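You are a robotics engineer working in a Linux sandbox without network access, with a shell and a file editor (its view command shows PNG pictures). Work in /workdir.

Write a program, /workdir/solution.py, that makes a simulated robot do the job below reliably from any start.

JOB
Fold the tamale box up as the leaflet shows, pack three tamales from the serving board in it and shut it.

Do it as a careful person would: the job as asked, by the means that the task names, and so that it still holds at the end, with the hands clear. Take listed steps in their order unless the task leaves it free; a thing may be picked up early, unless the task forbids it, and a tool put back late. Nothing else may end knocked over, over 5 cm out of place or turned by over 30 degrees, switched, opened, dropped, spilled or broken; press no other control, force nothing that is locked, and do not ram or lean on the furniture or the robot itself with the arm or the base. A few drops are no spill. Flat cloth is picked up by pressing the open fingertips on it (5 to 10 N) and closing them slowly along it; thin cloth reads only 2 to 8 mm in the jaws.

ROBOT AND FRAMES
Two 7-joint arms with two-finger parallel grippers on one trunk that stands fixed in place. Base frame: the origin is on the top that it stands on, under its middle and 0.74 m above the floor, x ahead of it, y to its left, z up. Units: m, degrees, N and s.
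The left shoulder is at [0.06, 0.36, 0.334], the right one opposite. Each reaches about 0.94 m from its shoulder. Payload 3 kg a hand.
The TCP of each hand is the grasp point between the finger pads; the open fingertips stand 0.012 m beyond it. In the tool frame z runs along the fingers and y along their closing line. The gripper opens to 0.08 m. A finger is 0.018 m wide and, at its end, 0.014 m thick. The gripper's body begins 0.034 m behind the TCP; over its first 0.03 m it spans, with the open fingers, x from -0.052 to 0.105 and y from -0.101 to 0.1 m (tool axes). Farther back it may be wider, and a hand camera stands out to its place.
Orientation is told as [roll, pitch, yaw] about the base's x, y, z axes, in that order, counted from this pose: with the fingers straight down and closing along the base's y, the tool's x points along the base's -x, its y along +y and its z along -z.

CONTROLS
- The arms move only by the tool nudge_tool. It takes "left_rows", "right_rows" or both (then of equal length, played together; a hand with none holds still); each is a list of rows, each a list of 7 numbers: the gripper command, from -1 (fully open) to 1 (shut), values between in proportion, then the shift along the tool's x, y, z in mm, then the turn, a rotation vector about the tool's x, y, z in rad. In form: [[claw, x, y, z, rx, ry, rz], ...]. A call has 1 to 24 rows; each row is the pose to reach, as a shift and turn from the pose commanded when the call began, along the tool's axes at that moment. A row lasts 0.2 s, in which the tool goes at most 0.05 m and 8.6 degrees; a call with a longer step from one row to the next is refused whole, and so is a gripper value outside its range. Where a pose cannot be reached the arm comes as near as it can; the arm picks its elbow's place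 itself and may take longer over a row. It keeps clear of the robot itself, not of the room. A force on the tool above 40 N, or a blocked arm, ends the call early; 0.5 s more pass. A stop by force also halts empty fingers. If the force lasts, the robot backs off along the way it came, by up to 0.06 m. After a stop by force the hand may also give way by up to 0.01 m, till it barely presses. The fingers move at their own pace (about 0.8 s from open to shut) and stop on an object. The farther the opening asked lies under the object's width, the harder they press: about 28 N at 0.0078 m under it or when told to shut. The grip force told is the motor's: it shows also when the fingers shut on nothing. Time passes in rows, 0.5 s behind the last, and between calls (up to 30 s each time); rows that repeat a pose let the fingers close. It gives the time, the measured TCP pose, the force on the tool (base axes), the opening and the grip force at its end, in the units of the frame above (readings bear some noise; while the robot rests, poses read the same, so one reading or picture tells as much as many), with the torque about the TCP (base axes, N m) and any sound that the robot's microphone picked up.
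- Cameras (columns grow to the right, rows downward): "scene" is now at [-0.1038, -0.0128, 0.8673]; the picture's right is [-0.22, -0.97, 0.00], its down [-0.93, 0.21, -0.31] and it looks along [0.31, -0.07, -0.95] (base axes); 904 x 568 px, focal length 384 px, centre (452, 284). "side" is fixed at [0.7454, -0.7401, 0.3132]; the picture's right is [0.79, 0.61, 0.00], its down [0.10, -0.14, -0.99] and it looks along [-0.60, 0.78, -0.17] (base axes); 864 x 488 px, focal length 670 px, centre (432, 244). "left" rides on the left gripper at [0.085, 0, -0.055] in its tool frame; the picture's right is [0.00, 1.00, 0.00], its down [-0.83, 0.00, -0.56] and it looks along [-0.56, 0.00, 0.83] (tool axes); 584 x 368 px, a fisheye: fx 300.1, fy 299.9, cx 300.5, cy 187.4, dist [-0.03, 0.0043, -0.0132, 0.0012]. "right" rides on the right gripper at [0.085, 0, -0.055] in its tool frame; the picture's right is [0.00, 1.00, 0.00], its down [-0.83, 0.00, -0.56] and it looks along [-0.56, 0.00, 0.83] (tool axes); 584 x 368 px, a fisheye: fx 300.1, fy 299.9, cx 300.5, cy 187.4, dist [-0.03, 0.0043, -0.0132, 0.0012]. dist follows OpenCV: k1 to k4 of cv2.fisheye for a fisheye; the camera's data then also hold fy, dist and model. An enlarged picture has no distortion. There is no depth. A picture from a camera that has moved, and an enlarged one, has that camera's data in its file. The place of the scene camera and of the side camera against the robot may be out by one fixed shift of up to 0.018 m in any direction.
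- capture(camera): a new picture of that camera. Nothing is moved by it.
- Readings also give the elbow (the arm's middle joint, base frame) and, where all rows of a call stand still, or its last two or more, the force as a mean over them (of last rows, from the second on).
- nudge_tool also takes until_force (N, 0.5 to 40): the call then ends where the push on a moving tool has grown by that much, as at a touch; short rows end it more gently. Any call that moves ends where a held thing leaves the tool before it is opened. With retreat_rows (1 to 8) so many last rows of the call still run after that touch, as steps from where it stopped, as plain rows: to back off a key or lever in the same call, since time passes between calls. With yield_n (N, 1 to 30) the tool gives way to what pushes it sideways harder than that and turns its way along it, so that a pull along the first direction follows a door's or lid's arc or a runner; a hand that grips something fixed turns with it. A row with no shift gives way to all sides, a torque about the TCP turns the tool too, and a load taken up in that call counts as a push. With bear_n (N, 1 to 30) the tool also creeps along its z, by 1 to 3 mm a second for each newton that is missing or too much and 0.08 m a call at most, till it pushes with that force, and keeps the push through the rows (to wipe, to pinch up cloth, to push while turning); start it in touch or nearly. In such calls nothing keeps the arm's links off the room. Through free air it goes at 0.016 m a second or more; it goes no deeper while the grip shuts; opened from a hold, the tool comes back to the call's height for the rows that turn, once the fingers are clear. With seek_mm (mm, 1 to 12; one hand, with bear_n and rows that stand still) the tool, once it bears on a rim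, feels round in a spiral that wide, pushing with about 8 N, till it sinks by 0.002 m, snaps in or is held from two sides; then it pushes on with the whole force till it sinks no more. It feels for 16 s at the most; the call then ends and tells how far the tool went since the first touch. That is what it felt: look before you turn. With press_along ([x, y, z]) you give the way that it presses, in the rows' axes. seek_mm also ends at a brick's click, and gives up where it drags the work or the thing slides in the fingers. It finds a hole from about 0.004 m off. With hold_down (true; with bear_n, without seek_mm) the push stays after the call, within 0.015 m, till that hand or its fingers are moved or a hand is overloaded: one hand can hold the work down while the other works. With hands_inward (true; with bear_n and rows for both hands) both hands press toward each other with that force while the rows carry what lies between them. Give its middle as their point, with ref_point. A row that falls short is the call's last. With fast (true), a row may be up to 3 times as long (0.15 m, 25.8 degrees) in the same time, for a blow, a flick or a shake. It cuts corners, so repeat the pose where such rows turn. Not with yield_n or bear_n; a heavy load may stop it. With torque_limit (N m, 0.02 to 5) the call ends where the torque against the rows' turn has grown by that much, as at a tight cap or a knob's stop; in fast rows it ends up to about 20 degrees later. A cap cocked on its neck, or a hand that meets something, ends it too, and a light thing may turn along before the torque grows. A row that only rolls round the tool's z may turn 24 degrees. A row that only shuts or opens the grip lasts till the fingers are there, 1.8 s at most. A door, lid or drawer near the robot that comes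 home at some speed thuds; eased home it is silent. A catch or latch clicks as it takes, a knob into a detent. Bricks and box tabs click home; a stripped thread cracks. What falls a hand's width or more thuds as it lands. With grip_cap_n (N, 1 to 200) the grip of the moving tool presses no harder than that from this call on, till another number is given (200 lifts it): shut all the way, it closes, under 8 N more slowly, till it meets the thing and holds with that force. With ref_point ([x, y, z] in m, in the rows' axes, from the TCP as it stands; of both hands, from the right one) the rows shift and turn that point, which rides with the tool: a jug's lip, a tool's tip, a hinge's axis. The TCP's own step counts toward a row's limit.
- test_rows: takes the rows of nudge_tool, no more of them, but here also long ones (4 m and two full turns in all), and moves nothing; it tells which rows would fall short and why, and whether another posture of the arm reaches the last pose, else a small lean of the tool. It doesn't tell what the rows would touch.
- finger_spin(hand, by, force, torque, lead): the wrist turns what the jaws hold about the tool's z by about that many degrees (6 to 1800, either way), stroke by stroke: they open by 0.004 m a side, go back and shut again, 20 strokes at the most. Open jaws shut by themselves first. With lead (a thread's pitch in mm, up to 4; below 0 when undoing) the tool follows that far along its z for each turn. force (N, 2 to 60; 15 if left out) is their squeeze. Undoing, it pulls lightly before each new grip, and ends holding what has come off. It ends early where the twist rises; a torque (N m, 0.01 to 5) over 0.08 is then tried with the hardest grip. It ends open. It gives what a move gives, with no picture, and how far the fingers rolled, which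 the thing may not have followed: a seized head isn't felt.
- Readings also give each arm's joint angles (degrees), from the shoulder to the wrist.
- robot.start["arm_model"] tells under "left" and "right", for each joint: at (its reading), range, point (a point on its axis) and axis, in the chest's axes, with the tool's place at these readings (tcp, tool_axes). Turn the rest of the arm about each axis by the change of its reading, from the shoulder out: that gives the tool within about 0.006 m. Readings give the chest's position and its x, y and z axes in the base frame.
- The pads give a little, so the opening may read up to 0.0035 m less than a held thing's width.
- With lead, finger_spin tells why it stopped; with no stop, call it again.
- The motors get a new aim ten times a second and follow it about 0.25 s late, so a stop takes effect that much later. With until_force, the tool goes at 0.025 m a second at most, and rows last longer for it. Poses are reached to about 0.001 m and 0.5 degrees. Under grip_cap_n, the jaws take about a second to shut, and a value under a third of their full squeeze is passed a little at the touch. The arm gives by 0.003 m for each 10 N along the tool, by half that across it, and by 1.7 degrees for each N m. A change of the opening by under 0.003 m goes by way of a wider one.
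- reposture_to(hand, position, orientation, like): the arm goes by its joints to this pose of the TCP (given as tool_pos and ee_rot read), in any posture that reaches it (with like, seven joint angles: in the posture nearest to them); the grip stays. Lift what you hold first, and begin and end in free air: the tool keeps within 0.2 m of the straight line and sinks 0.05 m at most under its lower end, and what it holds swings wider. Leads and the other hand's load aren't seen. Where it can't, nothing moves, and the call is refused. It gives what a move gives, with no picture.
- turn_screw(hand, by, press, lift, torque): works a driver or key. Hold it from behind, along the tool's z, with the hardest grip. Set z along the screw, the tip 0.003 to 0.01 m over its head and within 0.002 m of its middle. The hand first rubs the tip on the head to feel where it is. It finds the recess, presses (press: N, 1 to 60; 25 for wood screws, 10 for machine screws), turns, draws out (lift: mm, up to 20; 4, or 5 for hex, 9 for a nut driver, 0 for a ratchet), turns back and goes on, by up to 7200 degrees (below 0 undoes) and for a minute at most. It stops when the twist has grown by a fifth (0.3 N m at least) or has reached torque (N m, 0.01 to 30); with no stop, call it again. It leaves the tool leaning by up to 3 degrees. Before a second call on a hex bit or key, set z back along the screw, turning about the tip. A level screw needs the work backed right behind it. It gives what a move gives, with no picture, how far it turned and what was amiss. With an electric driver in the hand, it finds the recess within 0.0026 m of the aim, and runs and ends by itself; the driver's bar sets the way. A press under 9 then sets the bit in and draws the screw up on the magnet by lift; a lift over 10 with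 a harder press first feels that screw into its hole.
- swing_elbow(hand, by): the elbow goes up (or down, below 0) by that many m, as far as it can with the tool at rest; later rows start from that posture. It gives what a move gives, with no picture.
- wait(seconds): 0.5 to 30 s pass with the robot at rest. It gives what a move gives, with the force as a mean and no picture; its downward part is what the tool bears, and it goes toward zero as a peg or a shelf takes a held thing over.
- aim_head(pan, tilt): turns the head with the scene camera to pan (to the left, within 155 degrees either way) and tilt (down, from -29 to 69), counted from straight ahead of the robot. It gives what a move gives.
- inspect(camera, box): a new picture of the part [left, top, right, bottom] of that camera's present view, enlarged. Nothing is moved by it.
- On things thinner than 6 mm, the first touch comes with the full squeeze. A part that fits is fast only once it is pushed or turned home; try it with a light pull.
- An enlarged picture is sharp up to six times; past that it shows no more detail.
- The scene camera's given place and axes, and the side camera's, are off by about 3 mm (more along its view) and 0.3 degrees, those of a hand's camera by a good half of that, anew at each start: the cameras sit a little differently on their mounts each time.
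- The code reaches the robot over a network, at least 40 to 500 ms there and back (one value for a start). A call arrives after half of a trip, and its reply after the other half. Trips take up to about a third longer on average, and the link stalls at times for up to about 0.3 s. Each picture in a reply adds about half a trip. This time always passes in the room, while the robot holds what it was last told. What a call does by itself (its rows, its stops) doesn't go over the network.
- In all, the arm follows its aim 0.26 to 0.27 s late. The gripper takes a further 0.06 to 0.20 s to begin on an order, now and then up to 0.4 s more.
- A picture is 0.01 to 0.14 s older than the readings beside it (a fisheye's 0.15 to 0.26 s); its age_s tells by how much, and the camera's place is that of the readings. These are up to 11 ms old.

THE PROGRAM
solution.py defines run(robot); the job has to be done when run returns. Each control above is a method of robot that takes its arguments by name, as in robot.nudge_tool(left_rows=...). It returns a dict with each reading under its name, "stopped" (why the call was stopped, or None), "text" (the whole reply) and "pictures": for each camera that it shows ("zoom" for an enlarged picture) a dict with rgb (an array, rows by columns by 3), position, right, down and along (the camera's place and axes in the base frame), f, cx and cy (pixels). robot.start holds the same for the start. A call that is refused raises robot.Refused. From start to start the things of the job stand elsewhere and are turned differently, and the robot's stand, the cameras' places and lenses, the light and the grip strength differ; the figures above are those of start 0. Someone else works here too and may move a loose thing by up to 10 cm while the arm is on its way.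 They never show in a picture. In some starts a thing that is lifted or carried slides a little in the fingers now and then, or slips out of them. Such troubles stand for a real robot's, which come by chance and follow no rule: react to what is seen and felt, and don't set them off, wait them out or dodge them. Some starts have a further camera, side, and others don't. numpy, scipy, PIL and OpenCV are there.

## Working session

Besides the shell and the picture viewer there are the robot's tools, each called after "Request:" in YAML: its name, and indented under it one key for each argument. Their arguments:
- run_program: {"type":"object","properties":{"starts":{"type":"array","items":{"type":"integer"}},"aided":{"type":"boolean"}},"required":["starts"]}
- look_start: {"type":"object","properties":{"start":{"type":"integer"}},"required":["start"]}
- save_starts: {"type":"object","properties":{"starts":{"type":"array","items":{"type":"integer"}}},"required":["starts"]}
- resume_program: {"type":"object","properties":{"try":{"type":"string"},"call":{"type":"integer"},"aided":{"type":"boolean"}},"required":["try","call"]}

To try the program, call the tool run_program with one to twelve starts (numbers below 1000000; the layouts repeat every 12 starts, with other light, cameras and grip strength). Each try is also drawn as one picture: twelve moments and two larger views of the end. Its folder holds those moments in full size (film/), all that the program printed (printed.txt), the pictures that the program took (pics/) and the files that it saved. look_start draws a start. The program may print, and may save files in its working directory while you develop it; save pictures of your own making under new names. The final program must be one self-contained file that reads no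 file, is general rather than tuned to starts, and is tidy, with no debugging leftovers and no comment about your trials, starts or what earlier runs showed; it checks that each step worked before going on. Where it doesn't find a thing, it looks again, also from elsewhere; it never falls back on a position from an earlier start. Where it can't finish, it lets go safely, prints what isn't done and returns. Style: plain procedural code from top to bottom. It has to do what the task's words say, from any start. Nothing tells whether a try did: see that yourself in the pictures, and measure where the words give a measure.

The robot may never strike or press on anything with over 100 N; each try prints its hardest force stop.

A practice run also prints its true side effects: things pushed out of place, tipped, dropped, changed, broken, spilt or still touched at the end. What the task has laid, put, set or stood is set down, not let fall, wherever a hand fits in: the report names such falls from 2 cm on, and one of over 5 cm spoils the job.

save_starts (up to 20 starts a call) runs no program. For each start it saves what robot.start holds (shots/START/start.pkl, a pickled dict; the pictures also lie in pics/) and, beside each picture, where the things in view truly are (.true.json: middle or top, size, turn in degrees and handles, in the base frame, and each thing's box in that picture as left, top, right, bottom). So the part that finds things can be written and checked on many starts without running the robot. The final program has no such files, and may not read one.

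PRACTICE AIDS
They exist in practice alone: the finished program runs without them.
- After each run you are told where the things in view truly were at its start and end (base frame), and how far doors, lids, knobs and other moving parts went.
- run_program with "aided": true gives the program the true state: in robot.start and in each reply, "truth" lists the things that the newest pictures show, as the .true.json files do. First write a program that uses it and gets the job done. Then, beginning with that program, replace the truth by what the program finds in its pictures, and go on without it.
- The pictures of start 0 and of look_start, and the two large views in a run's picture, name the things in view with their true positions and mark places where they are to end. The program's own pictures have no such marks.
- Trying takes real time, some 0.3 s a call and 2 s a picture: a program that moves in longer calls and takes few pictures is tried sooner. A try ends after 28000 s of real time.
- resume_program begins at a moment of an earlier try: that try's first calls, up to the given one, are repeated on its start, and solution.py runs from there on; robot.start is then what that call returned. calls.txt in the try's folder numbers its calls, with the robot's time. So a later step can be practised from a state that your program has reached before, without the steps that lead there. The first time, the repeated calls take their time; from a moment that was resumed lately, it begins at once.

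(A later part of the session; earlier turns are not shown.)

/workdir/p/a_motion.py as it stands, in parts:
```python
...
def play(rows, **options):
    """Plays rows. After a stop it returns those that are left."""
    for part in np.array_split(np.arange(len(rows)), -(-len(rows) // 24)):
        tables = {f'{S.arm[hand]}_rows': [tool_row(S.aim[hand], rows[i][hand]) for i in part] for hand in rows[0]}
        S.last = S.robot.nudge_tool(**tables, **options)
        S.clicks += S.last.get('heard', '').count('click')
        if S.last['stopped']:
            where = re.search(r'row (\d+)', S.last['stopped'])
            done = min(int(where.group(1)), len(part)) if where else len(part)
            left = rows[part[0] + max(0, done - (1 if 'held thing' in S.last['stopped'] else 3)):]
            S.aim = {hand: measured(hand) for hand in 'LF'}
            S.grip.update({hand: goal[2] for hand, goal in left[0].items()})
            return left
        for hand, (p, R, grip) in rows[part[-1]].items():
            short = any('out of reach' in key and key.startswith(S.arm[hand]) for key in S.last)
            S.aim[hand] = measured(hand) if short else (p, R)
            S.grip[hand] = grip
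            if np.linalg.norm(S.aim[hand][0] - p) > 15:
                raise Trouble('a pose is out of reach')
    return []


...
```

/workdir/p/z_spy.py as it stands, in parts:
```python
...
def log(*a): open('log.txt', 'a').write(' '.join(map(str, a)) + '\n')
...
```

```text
truly, parts that move: tamale box left side turns from 90 (shut) to 0 (open) degrees: -0 at the start, -0 to 114.6 on the way, 89.3 at the end; tamale box left front ear turns from 90 (shut) to 0 (open) degrees: -0 at the start, -0 to 128.3 on the way, 89.6 at the end; tamale box left back ear turns from 90 (shut) to 0 (open) degrees: 0 at the start, -0.2 to 171.3 on the way, 89.8 at the end; door lever turns from 0 (shut) to 40 (open) degrees: -0 at the start, -0 to -0 on the way, -0 at the end; tamale box left lid wing turns from 90 (shut) to 0 (open) degrees: 0 at the start, 0 to 172 on the way, 94.1 at the end; tamale box lid flap turns from 90 (shut) to 0 (open) degrees: 0 at the start, 0 to 112 on the way, 87 at the end; tamale box lid turns from 90 (shut) to 0 (open) degrees: 0 at the start, -1.1 to 92.8 on the way, 92.8 at the end; tamale box inner wall turns from 90 (shut) to 0 (open) degrees: -0 at the start, -7.4 to 107.3 on the way, 98.4 at the end
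[297] Trying to raise the front: the box does not lie in the fingers as it should.
[311] While letting go: a pose is out of reach.
[313] While letting go: a pose is out of reach.
[874] The box is folded, packed with three tamales and shut.

start 40: the program ran to its end; ended at 917 s after 412 calls; force stops 3, the hardest at 40 N; side effects: none; picture: runs/085_start40/film.png
truly, at the start (base frame, m): tamale box middle [0.163, -0.103, 0.002], turned 171.0 degrees; tamale middle [0.064, 0.195, 0.022], turned 175.0 degrees; tamale box inside top [0.162, -0.105, 0.003], turned 171.0 degrees; tamale middle [0.228, 0.195, 0.022], turned -175.0 degrees; tamale middle [0.146, 0.195, 0.022], turned -180.0 degrees; door lever middle [0.772, 0.612, 0.281], turned to -0.0 degrees (shut 0.0, open 40.0); box leaflet middle [0.442, -0.232, 0.133], turned -108.0 degrees; tamale box left front ear middle [0.289, -0.021, 0.002], turned to -0.0 degrees (shut 90.0, open 0.0); tamale box left side middle [0.274, -0.12, 0.002], turned to -0.0 degrees (shut 90.0, open 0.0); tamale box inner wall middle [0.187, 0.055, 0.002], turned to -0.0 degrees (shut 90.0, open 0.0); tamale box wall top middle [0.182, 0.026, 0.002], turned to -0.0 degrees (shut 90.0, open 0.0); tamale box front wall middle [0.178, -0.004, 0.002], turned to -0.0 degrees (shut 90.0, open 0.0)
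truly, at the end (base frame, m): tamale box middle [0.254, 0.044, 0.002], turned 180.0 degrees; tamale middle [0.308, 0.039, 0.013], turned 180.0 degrees; tamale box inside top [0.254, 0.042, 0.003], turned 180.0 degrees; tamale middle [0.198, 0.041, 0.013], turned -180.0 degrees; tamale middle [0.253, 0.04, 0.013], turned -180.0 degrees; tamale box wall top middle [0.254, 0.115, 0.055], turned to 82.8 degrees (shut 90.0, open 0.0); tamale box left front ear middle [0.312, 0.115, 0.028], turned to 89.6 degrees (shut 90.0, open 0.0); tamale box front wall middle [0.254, 0.118, 0.028], turned to 89.5 degrees (shut 90.0, open 0.0); tamale box inner wall middle [0.254, 0.111, 0.029], turned to 96.3 degrees (shut 90.0, open 0.0); tamale box lid flap middle [0.254, 0.107, 0.031], turned to 87.4 degrees (shut 90.0, open 0.0); box leaflet middle [0.474, -0.244, 0.133], turned -108.0 degrees; tamale box left lid wing middle [0.334, 0.04, 0.034], turned to 94.5 degrees (shut 90.0, open 0.0); tamale box left side middle [0.341, 0.044, 0.028], turned to 89.3 degrees (shut 90.0, open 0.0); tamale box lid middle [0.254, 0.037, 0.054], turned to 92.5 degrees (shut 90.0, open 0.0); serving board middle [0.149, 0.194, 0.006], turned -90.0 degrees; tamale box right lid wing middle [0.173, 0.04, 0.034], turned to 94.0 degrees (shut 90.0, open 0.0)
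truly, parts that move: door lever turns from 0 (shut) to 40 (open) degrees: -0 at the start, -0 to -0 on the way, -0 at the end; tamale box left front ear turns from 90 (shut) to 0 (open) degrees: -0 at the start, -0 to 129.3 on the way, 89.6 at the end; tamale box left side turns from 90 (shut) to 0 (open) degrees: -0 at the start, -0 to 115.3 on the way, 89.3 at the end; tamale box inner wall turns from 90 (shut) to 0 (open) degrees: -0 at the start, -6.7 to 107.7 on the way, 96.3 at the end; tamale box wall top turns from 90 (shut) to 0 (open) degrees: -0 at the start, -0 to 98 on the way, 82.8 at the end; tamale box front wall turns from 90 (shut) to 0 (open) degrees: -0 at the start, -4.9 to 90.6 on the way, 89.5 at the end; tamale box left lid wing turns from 90 (shut) to 0 (open) degrees: 0 at the start, 0 to 172 on the way, 94.5 at the end; tamale box left back ear turns from 90 (shut) to 0 (open) degrees: 0 at the start, 0 to 172 on the way, 89.8 at the end
[730] Trying to pack three tamales: the tamale is not between the fingers.
[917] The box is folded, packed with three tamales and shut.

start 41: the program ran to its end; ended at 905 s after 413 calls; force stops 0; side effects: none; picture: runs/085_start41/film.png
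truly, at the start (base frame, m): tamale box middle [0.189, -0.141, 0.002], turned -176.0 degrees; tamale middle [0.146, 0.195, 0.022], turned -180.0 degrees; tamale box inside top [0.189, -0.143, 0.003], turned -176.0 degrees; tamale middle [0.064, 0.195, 0.022], turned 175.0 degrees; tamale middle [0.228, 0.195, 0.022], turned -175.0 degrees; box leaflet middle [0.451, -0.234, 0.133], turned -87.0 degrees; tamale box left side middle [0.302, -0.133, 0.002], turned to -0.0 degrees (shut 90.0, open 0.0)
truly, at the end (base frame, m): tamale box middle [0.247, 0.046, 0.002], turned 180.0 degrees; tamale middle [0.3, 0.045, 0.013], turned -180.0 degrees; tamale box inside top [0.247, 0.044, 0.003], turned 180.0 degrees; tamale middle [0.193, 0.044, 0.013], turned -180.0 degrees; tamale middle [0.247, 0.043, 0.013], turned -179.0 degrees; tamale box wall top middle [0.247, 0.117, 0.055], turned to 84.7 degrees (shut 90.0, open 0.0); tamale box left front ear middle [0.304, 0.117, 0.028], turned to 89.6 degrees (shut 90.0, open 0.0); tamale box front wall middle [0.247, 0.12, 0.028], turned to 89.5 degrees (shut 90.0, open 0.0); tamale box inner wall middle [0.247, 0.113, 0.029], turned to 94.5 degrees (shut 90.0, open 0.0); tamale box lid flap middle [0.247, 0.109, 0.031], turned to 86.9 degrees (shut 90.0, open 0.0); box leaflet middle [0.476, -0.233, 0.133], turned -87.0 degrees; tamale box left lid wing middle [0.327, 0.042, 0.034], turned to 94.3 degrees (shut 90.0, open 0.0); tamale box left side middle [0.333, 0.046, 0.028], turned to 89.4 degrees (shut 90.0, open 0.0); tamale box right front ear middle [0.189, 0.117, 0.028], turned to 89.6 degrees (shut 90.0, open 0.0); tamale box lid middle [0.247, 0.039, 0.054], turned to 92.8 degrees (shut 90.0, open 0.0);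 serving board middle [0.146, 0.195, 0.006], turned -90.0 degrees
truly, parts that move: tamale box left side turns from 90 (shut) to 0 (open) degrees: -0 at the start, -0 to 108.2 on the way, 89.4 at the end; tamale box left lid wing turns from 90 (shut) to 0 (open) degrees: 0 at the start, 0 to 172 on the way, 94.3 at the end; tamale box left back ear turns from 90 (shut) to 0 (open) degrees: 0 at the start, 0 to 172 on the way, 89.7 at the end; tamale box lid flap turns from 90 (shut) to 0 (open) degrees: 0 at the start, 0 to 116.1 on the way, 86.9 at the end; tamale box lid turns from 90 (shut) to 0 (open) degrees: 0 at the start, -1 to 92.8 on the way, 92.8 at the end; tamale box inner wall turns from 90 (shut) to 0 (open) degrees: -0 at the start, -6.7 to 103.6 on the way, 94.5 at the end; tamale box left front ear turns from 90 (shut) to 0 (open) degrees: -0 at the start, -0 to 130 on the way, 89.6 at the end; tamale box wall top turns from 90 (shut) to 0 (open) degrees: -0 at the start, -0 to 98.3 on the way, 84.7 at the end
[158] Trying to crease the far wall: the far wall is not between the fingers.
[904] The box is folded, packed with three tamales and shut.

start 42: the program ran to its end; ended at 883 s after 400 calls; force stops 0; side effects: none; picture: runs/085_start42/film.png
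truly, at the start (base frame, m): tamale box middle [0.209, -0.141, 0.002], turned -174.0 degrees; tamale middle [0.228, 0.195, 0.022], turned -175.0 degrees; tamale box inside top [0.209, -0.143, 0.003], turned -174.0 degrees; tamale middle [0.064, 0.195, 0.022], turned 175.0 degrees; tamale middle [0.146, 0.195, 0.022], turned -180.0 degrees; box leaflet middle [0.459, -0.215, 0.133], turned -83.0 degrees; tamale box left back ear middle [0.332, -0.228, 0.002], turned to 0.0 degrees (shut 90.0, open 0.0); tamale box left side middle [0.321, -0.129, 0.002], turned to -0.0 degrees (shut 90.0, open 0.0); tamale box left lid wing middle [0.331, -0.329, 0.002], turned to 0.0 degrees (shut 90.0, open 0.0); door lever middle [0.772, 0.612, 0.281], turned to -0.0 degrees (shut 0.0, open 40.0); serving board middle [0.146, 0.195, 0.006], turned -90.0 degrees; tamale box left front ear middle [0.31, -0.03, 0.002], turned to -0.0 degrees (shut 90.0, open 0.0)
truly, at the end (base frame, m): tamale box middle [0.25, 0.049, 0.002], turned -178.0 degrees; tamale middle [0.308, 0.048, 0.013], turned -178.0 degrees; tamale box inside top [0.25, 0.048, 0.003], turned -178.0 degrees; tamale middle [0.194, 0.045, 0.013], turned -178.0 degrees; tamale middle [0.251, 0.048, 0.013], turned -178.0 degrees; tamale box wall top middle [0.248, 0.12, 0.055], turned to 84.9 degrees (shut 90.0, open 0.0); tamale box left front ear middle [0.306, 0.122, 0.028], turned to 89.6 degrees (shut 90.0, open 0.0); tamale box front wall middle [0.248, 0.124, 0.028], turned to 89.5 degrees (shut 90.0, open 0.0); tamale box inner wall middle [0.248, 0.117, 0.029], turned to 94.3 degrees (shut 90.0, open 0.0); tamale box lid flap middle [0.248, 0.112, 0.032], turned to 87.3 degrees (shut 90.0, open 0.0);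 box leaflet middle [0.483, -0.213, 0.133], turned -83.0 degrees; tamale box left lid wing middle [0.331, 0.048, 0.034], turned to 94.4 degrees (shut 90.0, open 0.0); tamale box left side middle [0.337, 0.052, 0.028], turned to 89.3 degrees (shut 90.0, open 0.0); tamale box right front ear middle [0.191, 0.119, 0.028], turned to 89.6 degrees (shut 90.0, open 0.0); tamale box lid middle [0.25, 0.042, 0.054], turned to 92.5 degrees (shut 90.0, open 0.0); serving board middle [0.146, 0.195, 0.006], turned -90.0 degrees
truly, parts that move: tamale box left back ear turns from 90 (shut) to 0 (open) degrees: 0 at the start, 0 to 172 on the way, 89.8 at the end; tamale box left side turns from 90 (shut) to 0 (open) degrees: -0 at the start, -0 to 115 on the way, 89.3 at the end; tamale box left lid wing turns from 90 (shut) to 0 (open) degrees: 0 at the start, 0 to 172 on the way, 94.4 at the end; door lever turns from 0 (shut) to 40 (open) degrees: -0 at the start, -0 to -0 on the way, -0 at the end; tamale box left front ear turns from 90 (shut) to 0 (open) degrees: -0 at the start, -0 to 126.8 on the way, 89.6 at the end; tamale box lid flap turns from 90 (shut) to 0 (open) degrees: 0 at the start, 0 to 116.2 on the way, 87.3 at the end; tamale box lid turns from 90 (shut) to 0 (open) degrees: 0 at the start, -0.9 to 92.5 on the way, 92.5 at the end; tamale box inner wall turns from 90 (shut) to 0 (open) degrees: -0 at the start, -6.6 to 108.9 on the way, 94.3 at the end
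[852] (moved) shut the box
[882] The box is folded, packed with three tamales and shut.

start 43: the program ran to its end; ended at 909 s after 419 calls; force stops 1, the hardest at 40 N; side effects: none; picture: runs/085_start43/film.png
truly, at the start (base frame, m): tamale box middle [0.139, -0.133, 0.002], turned 174.0 degrees; tamale middle [0.146, 0.195, 0.022], turned -180.0 degrees; tamale box inside top [0.139, -0.135, 0.003], turned 174.0 degrees; tamale middle [0.228, 0.195, 0.022], turned -175.0 degrees; tamale middle [0.064, 0.195, 0.022], turned 175.0 degrees; box leaflet middle [0.466, -0.182, 0.133], turned -87.0 degrees; door lever middle [0.772, 0.612, 0.281], turned to -0.0 degrees (shut 0.0, open 40.0)
truly, at the end (base frame, m): tamale box middle [0.248, 0.041, 0.002], turned -180.0 degrees; tamale middle [0.305, 0.04, 0.013], turned -180.0 degrees; tamale box inside top [0.248, 0.039, 0.003], turned -180.0 degrees; tamale middle [0.192, 0.038, 0.013], turned -180.0 degrees; tamale middle [0.248, 0.038, 0.013], turned -179.0 degrees; tamale box wall top middle [0.248, 0.112, 0.055], turned to 83.1 degrees (shut 90.0, open 0.0); tamale box left front ear middle [0.305, 0.112, 0.028], turned to 89.6 degrees (shut 90.0, open 0.0); tamale box front wall middle [0.248, 0.115, 0.028], turned to 89.5 degrees (shut 90.0, open 0.0); tamale box inner wall middle [0.248, 0.108, 0.029], turned to 96.0 degrees (shut 90.0, open 0.0); tamale box lid flap middle [0.248, 0.104, 0.03], turned to 86.8 degrees (shut 90.0, open 0.0); box leaflet middle [0.471, -0.183, 0.133], turned -88.0 degrees; tamale box left lid wing middle [0.329, 0.037, 0.033], turned to 94.6 degrees (shut 90.0, open 0.0); tamale box left side middle [0.335, 0.041, 0.028],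 turned to 89.4 degrees (shut 90.0, open 0.0); tamale box right front ear middle [0.19, 0.111, 0.028], turned to 89.6 degrees (shut 90.0, open 0.0); tamale box lid middle [0.248, 0.034, 0.054], turned to 93.0 degrees (shut 90.0, open 0.0); serving board middle [0.145, 0.195, 0.006], turned -90.0 degrees
truly, parts that move: door lever turns from 0 (shut) to 40 (open) degrees: -0 at the start, -0 to -0 on the way, -0 at the end; tamale box left lid wing turns from 90 (shut) to 0 (open) degrees: 0 at the start, 0 to 172 on the way, 94.6 at the end; tamale box left back ear turns from 90 (shut) to 0 (open) degrees: 0 at the start, 0 to 172 on the way, 89.9 at the end; tamale box inner wall turns from 90 (shut) to 0 (open) degrees: -0 at the start, -7.2 to 106.6 on the way, 96 at the end; tamale box left front ear turns from 90 (shut) to 0 (open) degrees: -0 at the start, -0 to 128.3 on the way, 89.6 at the end; tamale box wall top turns from 90 (shut) to 0 (open) degrees: -0 at the start, -0 to 98 on the way, 83.1 at the end; tamale box front wall turns from 90 (shut) to 0 (open) degrees: -0 at the start, -5.2 to 90.6 on the way, 89.5 at the end; tamale box left side turns from 90 (shut) to 0 (open) degrees: -0 at the start, -0 to 114.7 on the way, 89.4 at the end
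[757] Trying to pack three tamales: the tamale is not between the fingers.
[909] The box is folded, packed with three tamales and shut.

start 44: the program ran to its end; ended at 845 s after 383 calls; force stops 0; side effects: none; picture: runs/085_start44/film.png
truly, at the start (base frame, m): tamale box middle [0.192, -0.109, 0.002], turned -172.0 degrees; tamale middle [0.228, 0.195, 0.022], turned -175.0 degrees; tamale box inside top [0.192, -0.111, 0.003], turned -172.0 degrees; tamale middle [0.146, 0.195, 0.022], turned -180.0 degrees; tamale middle [0.064, 0.195, 0.022], turned 175.0 degrees; door lever middle [0.772, 0.612, 0.281], turned to -0.0 degrees (shut 0.0, open 40.0); box leaflet middle [0.49, -0.182, 0.133], turned -80.0 degrees
truly, at the end (base frame, m): tamale box middle [0.251, 0.046, 0.002], turned 178.0 degrees; tamale middle [0.307, 0.041, 0.013], turned 179.0 degrees; tamale box inside top [0.251, 0.045, 0.003], turned 178.0 degrees; tamale middle [0.193, 0.043, 0.013], turned 179.0 degrees; tamale middle [0.25, 0.042, 0.013], turned 179.0 degrees; tamale box wall top middle [0.253, 0.117, 0.055], turned to 87.0 degrees (shut 90.0, open 0.0); tamale box left front ear middle [0.311, 0.115, 0.028], turned to 89.6 degrees (shut 90.0, open 0.0); tamale box front wall middle [0.254, 0.121, 0.028], turned to 89.5 degrees (shut 90.0, open 0.0); tamale box inner wall middle [0.253, 0.114, 0.029], turned to 92.2 degrees (shut 90.0, open 0.0); tamale box lid flap middle [0.253, 0.109, 0.03], turned to 86.6 degrees (shut 90.0, open 0.0); box leaflet middle [0.49, -0.182, 0.133], turned -80.0 degrees; tamale box right front ear middle [0.196, 0.119, 0.028], turned to 89.6 degrees (shut 90.0, open 0.0); tamale box left lid wing middle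 [0.332, 0.04, 0.033], turned to 93.8 degrees (shut 90.0, open 0.0); tamale box left side middle [0.338, 0.044, 0.028], turned to 89.4 degrees (shut 90.0, open 0.0); tamale box lid middle [0.251, 0.039, 0.053], turned to 93.2 degrees (shut 90.0, open 0.0); serving board middle [0.146, 0.195, 0.006], turned -90.0 degrees
truly, parts that move: door lever turns from 0 (shut) to 40 (open) degrees: -0 at the start, -0 to -0 on the way, -0 at the end; tamale box left lid wing turns from 90 (shut) to 0 (open) degrees: 0 at the start, 0 to 172 on the way, 93.8 at the end; tamale box lid flap turns from 90 (shut) to 0 (open) degrees: 0 at the start, 0 to 114.4 on the way, 86.6 at the end; tamale box left back ear turns from 90 (shut) to 0 (open) degrees: 0 at the start, 0 to 170.4 on the way, 89.5 at the end; tamale box lid turns from 90 (shut) to 0 (open) degrees: 0 at the start, -0.9 to 93.2 on the way, 93.2 at the end; tamale box left front ear turns from 90 (shut) to 0 (open) degrees: -0 at the start, -0 to 129.1 on the way, 89.6 at the end; tamale box inner wall turns from 90 (shut) to 0 (open) degrees: -0 at the start, -6.8 to 104.9 on the way, 92.2 at the end; tamale box wall top turns from 90 (shut) to 0 (open) degrees: -0 at the start, -0 to 98.2 on the way, 87 at the end
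[845] The box is folded, packed with three tamales and shut.

start 45: the program ran to its end; ended at 922 s after 426 calls; force stops 2, the hardest at 48 N; side effects: none; picture: runs/085_start45/film.png
truly, at the start (base frame, m): tamale box middle [0.168, -0.154, 0.002], turned 154.0 degrees; tamale middle [0.064, 0.195, 0.022], turned 175.0 degrees; tamale box inside top [0.167, -0.156, 0.003], turned 154.0 degrees; tamale middle [0.228, 0.195, 0.022], turned -175.0 degrees; tamale middle [0.146, 0.195, 0.022], turned -180.0 degrees; box leaflet middle [0.446, -0.17, 0.133], turned -90.0 degrees; tamale box left front ear middle [0.313, -0.113, 0.002], turned to -0.0 degrees (shut 90.0, open 0.0); tamale box left side middle [0.27, -0.204, 0.002], turned to -0.0 degrees (shut 90.0, open 0.0); tamale box inner wall middle [0.238, -0.01, 0.002], turned to -0.0 degrees (shut 90.0, open 0.0); tamale box wall top middle [0.225, -0.037, 0.002], turned to -0.0 degrees (shut 90.0, open 0.0); tamale box front wall middle [0.212, -0.064, 0.002], turned to -0.0 degrees (shut 90.0, open 0.0); tamale box left back ear middle [0.226, -0.294, 0.002], turned to 0.0 degrees (shut 90.0, open 0.0); door lever middle [0.772, 0.612, 0.281], turned to -0.0 degrees (shut 0.0, open 40.0)
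truly, at the end (base frame, m): tamale box middle [0.249, 0.046, 0.002], turned 179.0 degrees; tamale middle [0.308, 0.042, 0.013], turned 179.0 degrees; tamale box inside top [0.249, 0.044, 0.003], turned 179.0 degrees; tamale middle [0.194, 0.045, 0.013], turned 179.0 degrees; tamale middle [0.251, 0.042, 0.013], turned 179.0 degrees; tamale box wall top middle [0.251, 0.117, 0.055], turned to 88.1 degrees (shut 90.0, open 0.0); tamale box left front ear middle [0.308, 0.116, 0.028], turned to 89.6 degrees (shut 90.0, open 0.0); tamale box front wall middle [0.251, 0.121, 0.028], turned to 89.5 degrees (shut 90.0, open 0.0); tamale box inner wall middle [0.251, 0.113, 0.029], turned to 91.2 degrees (shut 90.0, open 0.0); tamale box lid flap middle [0.251, 0.109, 0.03], turned to 86.6 degrees (shut 90.0, open 0.0); box leaflet middle [0.467, -0.171, 0.133], turned -90.0 degrees; tamale box right front ear middle [0.194, 0.118, 0.028], turned to 89.6 degrees (shut 90.0, open 0.0); tamale box left lid wing middle [0.33, 0.04, 0.033], turned to 94.7 degrees (shut 90.0, open 0.0); tamale box left side middle [0.336, 0.044, 0.028], turned to 89.4 degrees (shut 90.0, open 0.0); tamale box lid middle [0.249, 0.039, 0.053], turned to 93.2 degrees (shut 90.0, open 0.0); serving board middle [0.144, 0.196, 0.006], turned -90.0 degrees
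truly, parts that move: tamale box left front ear turns from 90 (shut) to 0 (open) degrees: -0 at the start, -0 to 129.8 on the way, 89.6 at the end; tamale box left side turns from 90 (shut) to 0 (open) degrees: -0 at the start, -0 to 115.5 on the way, 89.4 at the end; tamale box inner wall turns from 90 (shut) to 0 (open) degrees: -0 at the start, -7.2 to 108.4 on the way, 91.2 at the end; tamale box wall top turns from 90 (shut) to 0 (open) degrees: -0 at the start, -0 to 98 on the way, 88.1 at the end; tamale box front wall turns from 90 (shut) to 0 (open) degrees: -0 at the start, -3.7 to 91.3 on the way, 89.5 at the end; tamale box left back ear turns from 90 (shut) to 0 (open) degrees: 0 at the start, 0 to 171.7 on the way, 89.7 at the end; door lever turns from 0 (shut) to 40 (open) degrees: -0 at the start, -0 to -0 on the way, -0 at the end; tamale box right front ear turns from 90 (shut) to 0 (open) degrees: -0 at the start, -32.7 to 123.5 on the way, 89.6 at the end
[768] Trying to pack three tamales: the tamale is not between the fingers.
[922] The box is folded, packed with three tamales and shut.

start 46: the program ran to its end; ended at 833 s after 380 calls; force stops 1, the hardest at 40 N; side effects: none; picture: runs/085_start46/film.png
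truly, at the start (base frame, m): tamale box middle [0.199, 0.117, 0.002], turned 9.0 degrees; tamale middle [0.072, -0.195, 0.022], turned 5.0 degrees; tamale box inside top [0.198, 0.118, 0.003], turned 9.0 degrees; tamale middle [0.154, -0.195, 0.022], turned 0.0 degrees; tamale middle [0.236, -0.195, 0.022], turned -5.0 degrees; tamale box right front ear middle [0.326, 0.036, 0.002], turned to -0.0 degrees (shut 90.0, open 0.0); tamale box right side middle [0.311, 0.134, 0.002], turned to -0.0 degrees (shut 90.0, open 0.0); tamale box right back ear middle [0.295, 0.233, 0.002], turned to 0.0 degrees (shut 90.0, open 0.0); tamale box front wall middle [0.214, 0.017, 0.002], turned to -0.0 degrees (shut 90.0, open 0.0); tamale box wall top middle [0.219, -0.012, 0.002], turned to -0.0 degrees (shut 90.0, open 0.0); tamale box inner wall middle [0.224, -0.041, 0.002], turned to -0.0 degrees (shut 90.0, open 0.0)
truly, at the end (base frame, m): tamale box middle [0.246, -0.046, 0.002], turned -1.0 degrees; tamale middle [0.304, -0.045, 0.013], turned -1.0 degrees; tamale box inside top [0.246, -0.044, 0.003], turned -1.0 degrees; tamale middle [0.19, -0.043, 0.013], turned 0.0 degrees; tamale middle [0.247, -0.045, 0.013], turned -1.0 degrees; tamale box wall top middle [0.245, -0.117, 0.055], turned to 86.4 degrees (shut 90.0, open 0.0); tamale box right front ear middle [0.302, -0.117, 0.028], turned to 89.6 degrees (shut 90.0, open 0.0); tamale box front wall middle [0.245, -0.12, 0.028], turned to 89.5 degrees (shut 90.0, open 0.0); tamale box inner wall middle [0.245, -0.113, 0.029], turned to 92.8 degrees (shut 90.0, open 0.0); tamale box lid flap middle [0.245, -0.109, 0.031], turned to 87.8 degrees (shut 90.0, open 0.0); tamale box right lid wing middle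 [0.327, -0.043, 0.034], turned to 94.3 degrees (shut 90.0, open 0.0); tamale box right side middle [0.333, -0.047, 0.028], turned to 89.3 degrees (shut 90.0, open 0.0); tamale box left front ear middle [0.188, -0.116, 0.028], turned to 89.6 degrees (shut 90.0, open 0.0); tamale box lid middle [0.246, -0.039, 0.054], turned to 92.1 degrees (shut 90.0, open 0.0); serving board middle [0.154, -0.195, 0.006], turned 90.0 degrees; tamale box right back ear middle [0.305, 0.024, 0.028], turned to 90.6 degrees (shut 90.0, open 0.0)
truly, parts that move: tamale box right front ear turns from 90 (shut) to 0 (open) degrees: -0 at the start, -0 to 127 on the way, 89.6 at the end; tamale box right side turns from 90 (shut) to 0 (open) degrees: -0 at the start, -0 to 115.1 on the way, 89.3 at the end; tamale box right back ear turns from 90 (shut) to 0 (open) degrees: 0 at the start, 0 to 171 on the way, 90.6 at the end; tamale box front wall turns from 90 (shut) to 0 (open) degrees: -0 at the start, -4.6 to 90.6 on the way, 89.5 at the end; tamale box wall top turns from 90 (shut) to 0 (open) degrees: -0 at the start, -0 to 97.8 on the way, 86.4 at the end; tamale box inner wall turns from 90 (shut) to 0 (open) degrees: -0 at the start, -6.8 to 107.7 on the way, 92.8 at the end; tamale box right lid wing turns from 90 (shut) to 0 (open) degrees: 0 at the start, 0 to 172 on the way, 94.3 at the end; tamale box left front ear turns from 90 (shut) to 0 (open) degrees: -0 at the start, -35.1 to 119.6 on the way, 89.6 at the end
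[832] The box is folded, packed with three tamales and shut.

start 47: the program ran to its end; ended at 895 s after 429 calls; force stops 5, the hardest at 47 N; side effects: none; picture: runs/085_start47/film.png
truly, at the start (base frame, m): tamale box middle [0.165, 0.16, 0.002], turned 21.0 degrees; tamale middle [0.154, -0.195, 0.022], turned 0.0 degrees; tamale box inside top [0.164, 0.161, 0.003], turned 21.0 degrees; tamale middle [0.236, -0.195, 0.022], turned -5.0 degrees; tamale middle [0.072, -0.195, 0.022], turned 5.0 degrees; tamale box right front ear middle [0.306, 0.106, 0.002], turned to -0.0 degrees (shut 90.0, open 0.0); tamale box right side middle [0.271, 0.199, 0.002], turned to -0.0 degrees (shut 90.0, open 0.0)
truly, at the end (base frame, m): tamale box middle [0.223, 0.042, 0.002], turned 0.0 degrees; tamale middle [0.284, 0.032, 0.013], turned -8.0 degrees; tamale box inside top [0.223, 0.043, 0.003], turned 0.0 degrees; tamale middle [0.161, 0.03, 0.013], turned 7.0 degrees; tamale middle [0.221, 0.037, 0.013], turned -1.0 degrees; tamale box lid flap middle [0.224, 0.154, 0.159], turned to 62.9 degrees (shut 90.0, open 0.0); tamale box right lid wing middle [0.304, 0.15, 0.084], turned to 94.2 degrees (shut 90.0, open 0.0); tamale box lid middle [0.224, 0.171, 0.08], turned to 77.7 degrees (shut 90.0, open 0.0); tamale box right back ear middle [0.281, 0.112, 0.029], turned to 89.9 degrees (shut 90.0, open 0.0); tamale box right front ear middle [0.28, -0.03, 0.029], turned to 89.6 degrees (shut 90.0, open 0.0); serving board middle [0.153, -0.196, 0.006], turned 90.0 degrees; tamale box wall top middle [0.222, -0.029, 0.055], turned to 85.7 degrees (shut 90.0, open 0.0); tamale box left lid wing middle [0.143, 0.151, 0.084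], turned to 93.2 degrees (shut 90.0, open 0.0); tamale box front wall middle [0.222, -0.033, 0.028], turned to 89.5 degrees (shut 90.0, open 0.0); tamale box inner wall middle [0.222, -0.026, 0.029], turned to 93.5 degrees (shut 90.0, open 0.0); tamale box right side middle [0.31, 0.041, 0.028], turned to 88.9 degrees (shut 90.0, open 0.0)
truly, parts that move: tamale box right front ear turns from 90 (shut) to 0 (open) degrees: -0 at the start, -0 to 128.1 on the way, 89.6 at the end; tamale box right side turns from 90 (shut) to 0 (open) degrees: -0 at the start, -0 to 115 on the way, 88.9 at the end; tamale box right back ear turns from 90 (shut) to 0 (open) degrees: 0 at the start, 0 to 172 on the way, 89.9 at the end; tamale box right lid wing turns from 90 (shut) to 0 (open) degrees: 0 at the start, 0 to 172 on the way, 94.2 at the end; tamale box inner wall turns from 90 (shut) to 0 (open) degrees: -0 at the start, -6.7 to 105.7 on the way, 93.5 at the end; tamale box wall top turns from 90 (shut) to 0 (open) degrees: -0 at the start, -0 to 97.8 on the way, 85.7 at the end; tamale box front wall turns from 90 (shut) to 0 (open) degrees: -0 at the start, -5.1 to 90.5 on the way, 89.5 at the end; tamale box left front ear turns from 90 (shut) to 0 (open) degrees: -0 at the start, -31.3 to 123.5 on the way, 89.6 at the end
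[655] Trying to pack three tamales: the tamale is not between the fingers.
[808] Trying to shut the box: a hand is blocked.
[841] Trying to shut the box: the far wall is not between the fingers.
[864] Trying to shut the box: a pose is out of reach.
[886] Trying to shut the box: the far wall is not between the fingers.
[895] Stopped: four attempts failed. Not done: shut the box.
```

```bash
cd /workdir; cat > dg.sh <<'E'
#!/bin/bash
# digest of anomalies: dg.sh 085
for d in runs/$1_*; do echo "## $d"; grep -E "^==|PRINT|STOP|SHORT|REFUSED|POSTURE|MOVED|HEARD t|Traceback" $d/log.txt | grep -v "held thing" | sed -E 's/; the commanded.*//; s/reposture_to //; s/\| .*(MOVED [a-z ]*\[[^]]*\]).*/\1/; s/ +/ /g; s/^ SHORT (.....) row [0-9]+ \(row [0-9]+:/SHORT \1/' | awk '/^==/{s=$0;next}{if(s){print s;s=""};print "  " substr($0,1,120)}' | uniq | head -${2:-22}; done
E
chmod +x dg.sh; ./dg.sh 085 16
```

```text
## runs/085_start36
== raise the far wall t=40.5
   STOP in row 5 (right hand): the force on the tool passed its limit at 40 N (the readings are from after the
== roll the front over t=319.2
   STOP in row 5 (right hand): the force on the tool passed its limit at 44 N (the readings are from after the
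== pack three tamales t=664.2
  move_tamale:1330 t=707 L=-85,-159,32 f=1,1,28 w=24.4 MOVED serving board [-1.0 -2.0 0.0]
  PRINT Trying to pack three tamales: the tamale is not between the fingers.
  withdraw:993 t=711 L=-87,-147,77 f=-1,0,1 w=36.8 MOVED serving board [0.0 2.0 0.0]
== shut the box t=789.8
  PRINT The box is folded, packed with three tamales and shut.
## runs/085_start37
  push_leaflet:751 t=40 F=248,79,22 f=-2,-0,2 w=80.0 MOVED box leaflet [4.0 0.0 0.0]
== fold the near wing t=494.1
   REFUSED it found no way there; nothing moved
   SHORT left row 10 (row 10: the arm would meet the other arm; short by 0.013 m and 1.0 degrees)
   REFUSED it found no way there; nothing moved
   SHORT left row 1 (row 1: the arm would meet the other arm; short by 0.012 m and 1.0 degrees)
   SHORT left row 4 (row 4: the arm would meet the other arm; short by 0.005 m and 4.0 degrees)
  PRINT Trying to fold the near wing: a pose is out of reach.
   REFUSED it found no way there; nothing moved
   SHORT left row 7 (row 7: the arm would meet the other arm; short by 0.01 m and 1.0 degrees)
  fold_near_wing:1220 t=563 go F POSTURE 33,46,59,120,-54,50,40 is 16,38,66,134,-53,42,39 | box=181,-20,-5
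  PRINT Trying to fold the near wing: a pose is out of reach.
== shut the box t=941.2
  PRINT The box is folded, packed with three tamales and shut.
## runs/085_start38
  push_leaflet:751 t=43 F=225,12,19 f=-1,1,2 w=79.9 MOVED box leaflet [42.0 0.0 0.0]
== raise the near wall t=199.6
   STOP in row 11 (left hand): the force on the tool passed its limit at 40 N (the readings are from after the
== fold the near wing t=519.0
   REFUSED it found no way there; nothing moved
  fold_near_wing:1220 t=538 go F POSTURE 33,45,59,121,-54,49,40 is 46,34,45,123,-38,40,30 | box=176,-22,-3
== pack three tamales t=760.4
  PRINT Trying to pack three tamales: the tamale is not between the fingers.
   REFUSED it found no way there; nothing moved
  SHORT right the arm would meet the robot's body; short by 0.023 m and 1.0 degrees)
  move_tamale:1323 t=880 go L POSTURE 61,19,32,131,-22,28,26 is -69,-10,156,140,10,26,-8 | box=247,-41,-2
  PRINT Trying to pack three tamales: a pose is out of reach.
   REFUSED it found no way there; nothing moved
  SHORT right the arm would meet the robot's body; short by 0.023 m and 1.0 degrees)
  move_tamale:1323 t=907 go L POSTURE 61,19,32,131,-22,28,26 is -34,-17,121,141,30,30,-25 | box=247,-41,-2
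  PRINT Trying to pack three tamales: a pose is out of reach.
## runs/085_start39
== fold the front ears in t=195.1
   STOP in row 3 (right hand): the force on the tool passed its limit at 40 N (the readings are from after the
== crease the front t=257.6
   STOP in row 6 (left hand): the force on the tool passed its limit at 40 N (the readings are from after the 
== raise the front t=279.1
  PRINT Trying to raise the front: the box does not lie in the fingers as it should.
  SHORT right joint 4 at its end (1 is at the shoulder); short by 0.005 m and 0.0 degrees)
  PRINT While letting go: a pose is out of reach.
  SHORT right joint 4 at its end (1 is at the shoulder); short by 0.006 m and 0.0 degrees)
  PRINT While letting go: a pose is out of reach.
== roll the front over t=359.4
   STOP in row 3 (right hand): the force on the tool passed its limit at 40 N (the readings are from after the
== shut the box t=810.3
  PRINT The box is folded, packed with three tamales and shut.
## runs/085_start40
  push_leaflet:751 t=41 F=236,77,21 f=-1,-0,1 w=79.8 MOVED box leaflet [32.0 -12.0 0.0]
== raise the far wall t=83.7
   STOP in row 5 (left hand): the force on the tool passed its limit at 40 N (the readings are from after the 
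== fold the near wing t=478.9
   REFUSED it found no way there; nothing moved
   SHORT left row 10 (row 10: the arm would meet the other arm; short by 0.009 m and 0.0 degrees)
   REFUSED it found no way there; nothing moved
   SHORT left row 1 (row 1: the arm would meet the other arm; short by 0.008 m and 0.0 degrees)
== pack three tamales t=711.5
   STOP in row 1 (right hand): the force on the tool passed its limit at 40 N (the readings are from after the
  move_tamale:1330 t=730 L=-16,-159,32 f=-5,-2,30 w=25.2 MOVED serving board [3.0 1.0 0.0]
  PRINT Trying to pack three tamales: the tamale is not between the fingers.
  withdraw:993 t=735 L=-14,-146,77 f=0,0,1 w=37.8 MOVED serving board [0.0 -2.0 0.0]
== shut the box t=851.0
  PRINT The box is folded, packed with three tamales and shut.
## runs/085_start41
  push_leaflet:751 t=40 F=184,111,20 f=-2,-0,4 w=80.0 MOVED box leaflet [25.0 1.0 0.0]
== crease the far wall t=146.3
  PRINT Trying to crease the far wall: the far wall is not between the fingers.
== fold the near wing t=500.3
   REFUSED it found no way there; nothing moved
   SHORT left row 10 (row 10: the arm would meet the other arm; short by 0.008 m and 0.0 degrees)
   REFUSED it found no way there; nothing moved
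   SHORT left row 1 (row 1: the arm would meet the other arm; short by 0.008 m and 1.0 degrees)
== shut the box t=839.9
  PRINT The box is folded, packed with three tamales and shut.
## runs/085_start42
  push_leaflet:751 t=40 F=170,102,21 f=-2,-0,3 w=80.2 MOVED box leaflet [24.0 2.0 0.0]
== shut the box t=815.6
  PRINT (moved) shut the box
  PRINT The box is folded, packed with three tamales and shut.
## runs/085_start43
  push_leaflet:751 t=39 F=242,32,19 f=-1,0,3 w=80.0 MOVED box leaflet [5.0 -1.0 0.0]
== raise the far wall t=79.3
   STOP in row 8 (right hand): the force on the tool passed its limit at 40 N (the readings are from after the
== pack three tamales t=711.5
  PRINT Trying to pack three tamales: the tamale is not between the fingers.
== shut the box t=843.7
  PRINT The box is folded, packed with three tamales and shut.
## runs/085_start44
== fold the near wing t=439.5
   REFUSED it found no way there; nothing moved
   SHORT left row 10 (row 10: the arm would meet the other arm; short by 0.012 m and 1.0 degrees)
   REFUSED it found no way there; nothing moved
   SHORT left row 1 (row 1: the arm would meet the other arm; short by 0.012 m and 1.0 degrees)
== shut the box t=778.5
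  PRINT The box is folded, packed with three tamales and shut.
## runs/085_start45
  push_leaflet:751 t=39 F=192,-75,19 f=-2,0,3 w=79.8 MOVED box leaflet [21.0 -1.0 0.0]
== roll the front over t=349.7
   STOP in row 4 (left hand): the force on the tool passed its limit at 48 N (the readings are from after the 
== fold the near wing t=491.0
   REFUSED it found no way there; nothing moved
   SHORT left row 10 (row 10: the arm would meet the other arm; short by 0.008 m and 0.0 degrees)
   REFUSED it found no way there; nothing moved
   SHORT left row 1 (row 1: the arm would meet the other arm; short by 0.007 m and 1.0 degrees)
== pack three tamales t=720.9
   STOP in row 1 (right hand): the force on the tool passed its limit at 40 N (the readings are from after the
  move_tamale:1330 t=768 L=-93,-157,32 f=7,7,33 w=25.8 MOVED serving board [-1.0 2.0 0.0]
  PRINT Trying to pack three tamales: the tamale is not between the fingers.
== shut the box t=856.5
  PRINT The box is folded, packed with three tamales and shut.
## runs/085_start46
== raise the far wall t=43.3
   STOP in row 3 (right hand): the force on the tool passed its limit at 40 N (the readings are from after the
== shut the box t=767.4
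  PRINT The box is folded, packed with three tamales and shut.
## runs/085_start47
== fold the near wing t=417.3
   REFUSED it found no way there; nothing moved
  SHORT right the arm would meet the other arm; short by 0.013 m and 1.0 degrees)
   REFUSED it found no way there; nothing moved
  SHORT right the arm would meet the other arm; short by 0.012 m and 1.0 degrees)
== pack three tamales t=638.3
   STOP in row 1 (left hand): the force on the tool passed its limit at 40 N (the readings are from after the 
  PRINT Trying to pack three tamales: the tamale is not between the fingers.
== shut the box t=770.9
   STOP in row 2 (left hand): the force on the tool passed its limit at 47 N (the readings are from after the 
   STOP in row 7 (left hand): the force on the tool passed its limit at 47 N (the readings are from after the 
   STOP in row 7 (left hand): the force on the tool passed its limit at 44 N (the readings are from after the 
   STOP in row 6 (left hand): the force on the tool passed its limit at 46 N (the readings are from after the 
  PRINT Trying to shut the box: a hand is blocked.
  PRINT Trying to shut the box: the far wall is not between the fingers.
   REFUSED it found no way there; nothing moved
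```

```bash
cd /workdir; for s in 36 38 40 43 45 47; do echo "# $s"; grep -B6 "PRINT Trying to pack three tamales: the tamale" runs/085_start$s/log.txt | grep -v "STOP\|PRINT\| go " | cut -c1-150; done; echo; grep -A45 "== shut" runs/085_start47/log.txt | cut -c1-150 | grep -v " go [LF]  |  box"
```

```text
# 36
move_tamale:1322 t=697 L=84,235,270 f=0,0,0 w=58.0 |  box=245,-43,-2
   tamales #68 154,-196,3 | true 282,-40,-2,13 154,-195,0,22 72,-195,5,22
move_tamale:1328 t=704 L=-87,-155,45 f=0,0,-0 w=58.0 |  box=245,-43,-2
move_tamale:1329 t=705 L=-86,-156,31 f=-3,7,29 w=57.5 |  box=245,-43,-2
move_tamale:1330 t=707 L=-85,-159,32 f=1,1,28 w=24.4 | MOVED serving board [-1.0 -2.0 0.0] box=245,-43,-2
# 38
move_tamale:1322 t=766 L=80,235,270 f=0,0,-0 w=58.4 |  box=245,-41,-2
   tamales #66 178,-196,-6 | true 178,-195,-5,22 14,-195,5,22 96,-195,0,22
move_tamale:1328 t=773 L=-63,-156,43 f=-1,1,-1 w=58.4 |  box=245,-41,-2
move_tamale:1329 t=775 L=-62,-156,31 f=-0,8,32 w=58.6 |  box=245,-41,-2
move_tamale:1330 t=777 L=-64,-160,32 f=-4,2,31 w=25.1 |  box=245,-41,-2
# 40
   tamales #63 228,-196,-3 | true 64,-195,5,22 228,-195,-5,22 146,-195,0,22
move_tamale:1328 t=724 L=-13,-155,44 f=-1,1,0 w=57.8 |  box=246,-42,-2
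move_tamale:1329 t=725 L=-13,-156,31 f=-0,8,29 w=58.2 |  box=246,-42,-2
move_tamale:1330 t=730 L=-16,-159,32 f=-5,-2,30 w=25.2 | MOVED serving board [3.0 1.0 0.0] box=246,-42,-2
# 43
move_tamale:1322 t=746 L=85,230,270 f=-0,0,-0 w=58.1 |  box=244,-38,-2
   tamales #71 144,-196,-3 | true 281,-37,-2,13 64,-195,5,22 146,-195,0,22
move_tamale:1328 t=754 L=-95,-161,46 f=-1,1,-0 w=58.1 |  box=244,-38,-2
move_tamale:1329 t=755 L=-94,-162,31 f=-3,9,26 w=57.7 |  box=244,-38,-2
move_tamale:1330 t=757 L=-92,-164,32 f=1,2,26 w=24.2 |  box=244,-38,-2
# 45
   tamales #71 144,-194,-3 | true 284,-41,-1,13 64,-195,5,22 146,-195,0,22
move_tamale:1328 t=762 L=-98,-154,45 f=0,-0,-0 w=58.2 |  box=246,-44,-2
move_tamale:1329 t=764 L=-98,-155,31 f=-4,8,28 w=57.6 |  box=246,-44,-2
move_tamale:1330 t=768 L=-93,-157,32 f=7,7,33 w=25.8 | MOVED serving board [-1.0 2.0 0.0] box=246,-44,-2
# 47
   tamales #60 206,-198,-6 178,-164,-84 | true 154,-195,0,22 206,-195,-7,22 72,-195,5,22
move_tamale:1328 t=649 L=-35,-154,45 f=-0,0,-0 w=57.7 |  box=244,-43,-2
move_tamale:1329 t=651 L=-35,-155,31 f=-0,9,30 w=57.8 |  box=244,-43,-2
move_tamale:1330 t=655 L=-34,-156,30 f=0,8,32 w=26.9 |  box=244,-43,-2

== shut the box t=770.9
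shut:1398 t=773 L=89,230,270 f=0,-0,0 w=0.3 F=220,-360,280 f=0,-0,0 w=78.7 |  box=248,-42,-1
   measure #82 SF share=0.81 err [-0.4 0.7 1.0]  cpu=0.2
shut:1401 t=780 F=89,-84,13 f=0,-1,-0 w=78.7 |  box=248,-41,-1
shut:1405 t=784 L=15,250,94 f=-1,6,3 w=0.3 | flap=92 box=249,-43,0
shut:1406 t=790 L=15,63,176 f=1,0,2 w=0.3 | lid=60 flap=62 box=251,-40,-1
shut:1408 t=795 L=16,8,121 f=1,-1,3 w=0.3 | F=91 Fbe=132 Nbe=132 lid=111 Fw=136 Nw=136 box=244,-35,2
shut:1414 t=799 L=17,42,110 f=-1,-9,27 w=75.7 | F=89 Fbe=136 lid=138 Fw=149 Nw=149 box=244,13,3
shut:1415 t=802 F=90,-125,87 f=-0,0,1 w=78.7 |  box=244,14,3
   STOP in row 2 (left hand): the force on the tool passed its limit at 47 N (the readings are from after the 
   STOP in row 7 (left hand): the force on the tool passed its limit at 47 N (the readings are from after the 
   STOP in row 7 (left hand): the force on the tool passed its limit at 44 N (the readings are from after the 
   STOP in row 6 (left hand): the force on the tool passed its limit at 46 N (the readings are from after the 
shut:1416 t=808 L=18,43,111 f=-0,-0,9 w=78.4 | lid=133 box=244,23,4
PRINT Trying to shut the box: a hand is blocked.
withdraw:996 t=808 L=18,43,117 f=1,1,2 w=79.0 | lid=128 Fw=142 Nw=143 box=244,23,4
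withdraw:992 t=809 F=90,-125,87 f=-0,0,0 w=78.7 |  box=244,23,4
withdraw:993 t=812 F=100,-142,144 f=-0,-0,0 w=78.7 |  box=244,23,4
clear_hands:1007 t=814 go L  | Fbe=90 lid=85 Fw=94 box=237,17,4
clear_hands:1007 t=816 go F  | Nw=93 box=237,17,4
   measure #83 S share=0.22 err [5.6 -70.2 0.4] F=90(89) back=97(31) lid=107(85) cpu=2.1
   measure #83 S share=0.06 err [-24.0 -28.7 -44.4] F=110(89) back=33(31) lid=93(85) cpu=2.0
   measure #84 S share=0.25 err [7.0 -128.5 0.5] F=89(89) back=0(31) lid=2(85) cpu=1.2
   measure #84 S share=0.45 err [-11.2 10.8 -89.5] F=85(89) back=117(31) lid=21(85) cpu=1.7
   measure #85 S share=0.51 err [-12.7 13.2 -89.7] F=83(89) back=120(31) lid=24(85) cpu=2.0
pinch:908 t=829 L=-147,121,270 f=0,0,0 w=49.7 |  box=237,17,4
pinch:909 t=833 go L  | Nbe=91 box=228,5,3
   measure #87 SL share=0.27 err [-12.2 27.9 -89.6]  cpu=0.2
   measure #87 SL share=0.06 err [-43.7 28.0 -61.7]  cpu=0.3
pinch:911 t=836 L=87,0,31 f=1,-0,1 w=49.7 | back=13 box=228,5,3
pinch:913 t=841 L=87,0,31 f=-0,0,1 w=9.5 | inner=94 box=226,19,4
PRINT Trying to shut the box: the far wall is not between the fingers.
withdraw:992 t=842 L=87,0,31 f=-0,0,0 w=21.5 | rim=86 box=226,19,4
withdraw:993 t=844 L=87,-0,91 f=-0,0,0 w=21.5 |  box=226,19,4
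withdraw:996 t=845 L=86,-0,118 f=0,0,-0 w=21.5 |  box=226,19,4
clear_hands:1007 t=849 go L  | lid=81 box=226,19,4
   measure #88 S share=0.49 err [-12.7 10.8 -89.9] F=91(89) back=120(14) lid=24(81) cpu=1.5
   measure #88 S share=0.49 err [-12.7 10.8 -89.9] F=91(89) back=120(14) lid=24(81) cpu=1.6
   measure #89 S share=0.45 err [-12.0 13.4 -89.8] F=88(89) back=120(14) lid=24(81) cpu=1.8
   measure #89 S share=0.52 err [-12.6 35.1 89.9] F=84(89) back=91(14) lid=76(81) cpu=1.6
   measure #90 S share=0.56 err [-14.0 35.2 89.7] F=85(89) back=87(14) lid=-17(81) cpu=1.8
pinch:908 t=861 L=128,-132,270 f=0,-0,-0 w=50.3 |  box=226,19,4
   REFUSED reposture_to it found no way there; nothing moved
   SHORT left  row 10 (row 10: the arm would meet the robot's body; short by 0.022 m and 2.0 degrees)
```

```bash
cd /workdir; for s in 36 38 43 45; do echo "# $s"; grep  "tamales #\|PRINT Trying to pack three tamales: the\|move_tamale:1329" runs/085_start$s/log.txt | cut -c1-130 | head -8; done; ls runs/085_start36/pics | tail -32 | head -12; tail -3 runs/085_start36/calls.txt
```

```text
# 36
   tamales #62 154,-194,3 236,-194,-3 72,-194,6 | true 72,-195,5,22 154,-195,0,22 236,-195,-5,22
   tamales #63 236,-196,-6 | true 72,-195,5,22 154,-195,0,22 236,-195,-5,22
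move_tamale:1329 t=677 L=-2,-153,18 f=1,0,0 w=57.7 |  box=243,-43,-2
   tamales #67 154,-194,3 72,-194,6 276,-38,-3 | true 282,-40,-2,13 154,-195,0,22 72,-195,5,22
   tamales #68 154,-196,3 | true 282,-40,-2,13 154,-195,0,22 72,-195,5,22
move_tamale:1329 t=705 L=-86,-156,31 f=-3,7,29 w=57.5 |  box=245,-43,-2
PRINT Trying to pack three tamales: the tamale is not between the fingers.
   tamales #70 172,-202,-3 72,-196,6 276,-38,-3 | true 282,-40,-2,13 172,-204,-4,22 71,-196,5,22
# 38
   tamales #65 14,-194,6 96,-194,-3 178,-194,-6 | true 178,-195,-5,22 14,-195,5,22 96,-195,0,22
   tamales #66 178,-196,-6 | true 178,-195,-5,22 14,-195,5,22 96,-195,0,22
move_tamale:1329 t=775 L=-62,-156,31 f=-0,8,32 w=58.6 |  box=245,-41,-2
PRINT Trying to pack three tamales: the tamale is not between the fingers.
   tamales #68 16,-194,6 162,-198,-3 96,-194,-3 | true 162,-198,-1,22 15,-195,5,22 97,-195,0,22
   tamales #69 162,-200,-3 | true 162,-198,-1,22 15,-195,5,22 97,-195,0,22
move_tamale:1329 t=806 L=-77,-161,18 f=-0,0,1 w=58.2 |  box=245,-41,-2
   tamales #73 16,-194,6 96,-194,-3 278,-38,-3 | true 283,-38,-1,13 15,-195,5,22 97,-195,0,22
# 43
   tamales #65 64,-194,6 146,-194,3 226,-194,-6 | true 146,-195,0,22 228,-195,-5,22 64,-195,5,22
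   tamales #66 226,-196,-6 | true 146,-195,0,22 228,-195,-5,22 64,-195,5,22
move_tamale:1329 t=725 L=-14,-157,18 f=-1,1,0 w=58.2 |  box=244,-38,-2
   tamales #70 64,-194,6 146,-194,3 274,-36,-3 | true 281,-37,-2,13 64,-195,5,22 146,-195,0,22
   tamales #71 144,-196,-3 | true 281,-37,-2,13 64,-195,5,22 146,-195,0,22
move_tamale:1329 t=755 L=-94,-162,31 f=-3,9,26 w=57.7 |  box=244,-38,-2
PRINT Trying to pack three tamales: the tamale is not between the fingers.
   tamales #73 64,-196,6 160,-182,3 274,-36,-3 | true 281,-37,-2,13 160,-183,0,22 63,-195,5,22
# 45
   tamales #65 66,-194,6 148,-194,3 228,-192,-6 | true 64,-195,5,22 228,-195,-5,22 146,-195,0,22
   tamales #66 226,-196,-6 | true 64,-195,5,22 228,-195,-5,22 146,-195,0,22
move_tamale:1329 t=734 L=-15,-153,17 f=-0,-0,0 w=58.1 |  box=245,-44,-2
   tamales #70 66,-194,6 148,-194,3 280,-38,-3 | true 284,-41,-1,13 64,-195,5,22 146,-195,0,22
   tamales #71 144,-194,-3 | true 284,-41,-1,13 64,-195,5,22 146,-195,0,22
move_tamale:1329 t=764 L=-98,-155,31 f=-4,8,28 w=57.6 |  box=246,-44,-2
PRINT Trying to pack three tamales: the tamale is not between the fingers.
   tamales #73 64,-194,6 158,-202,3 280,-38,-3 | true 284,-41,-1,13 156,-205,1,22 62,-196,5,22
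403_left.json
403_left.png
409_zoom.json
409_zoom.png
410_zoom.json
410_zoom.png
412_zoom.json
412_zoom.png
413_left.json
413_left.png
420_left.json
420_left.png
413 848.8 s reposture_to
414 850.9 s reposture_to
415 851.0 s inspect
```

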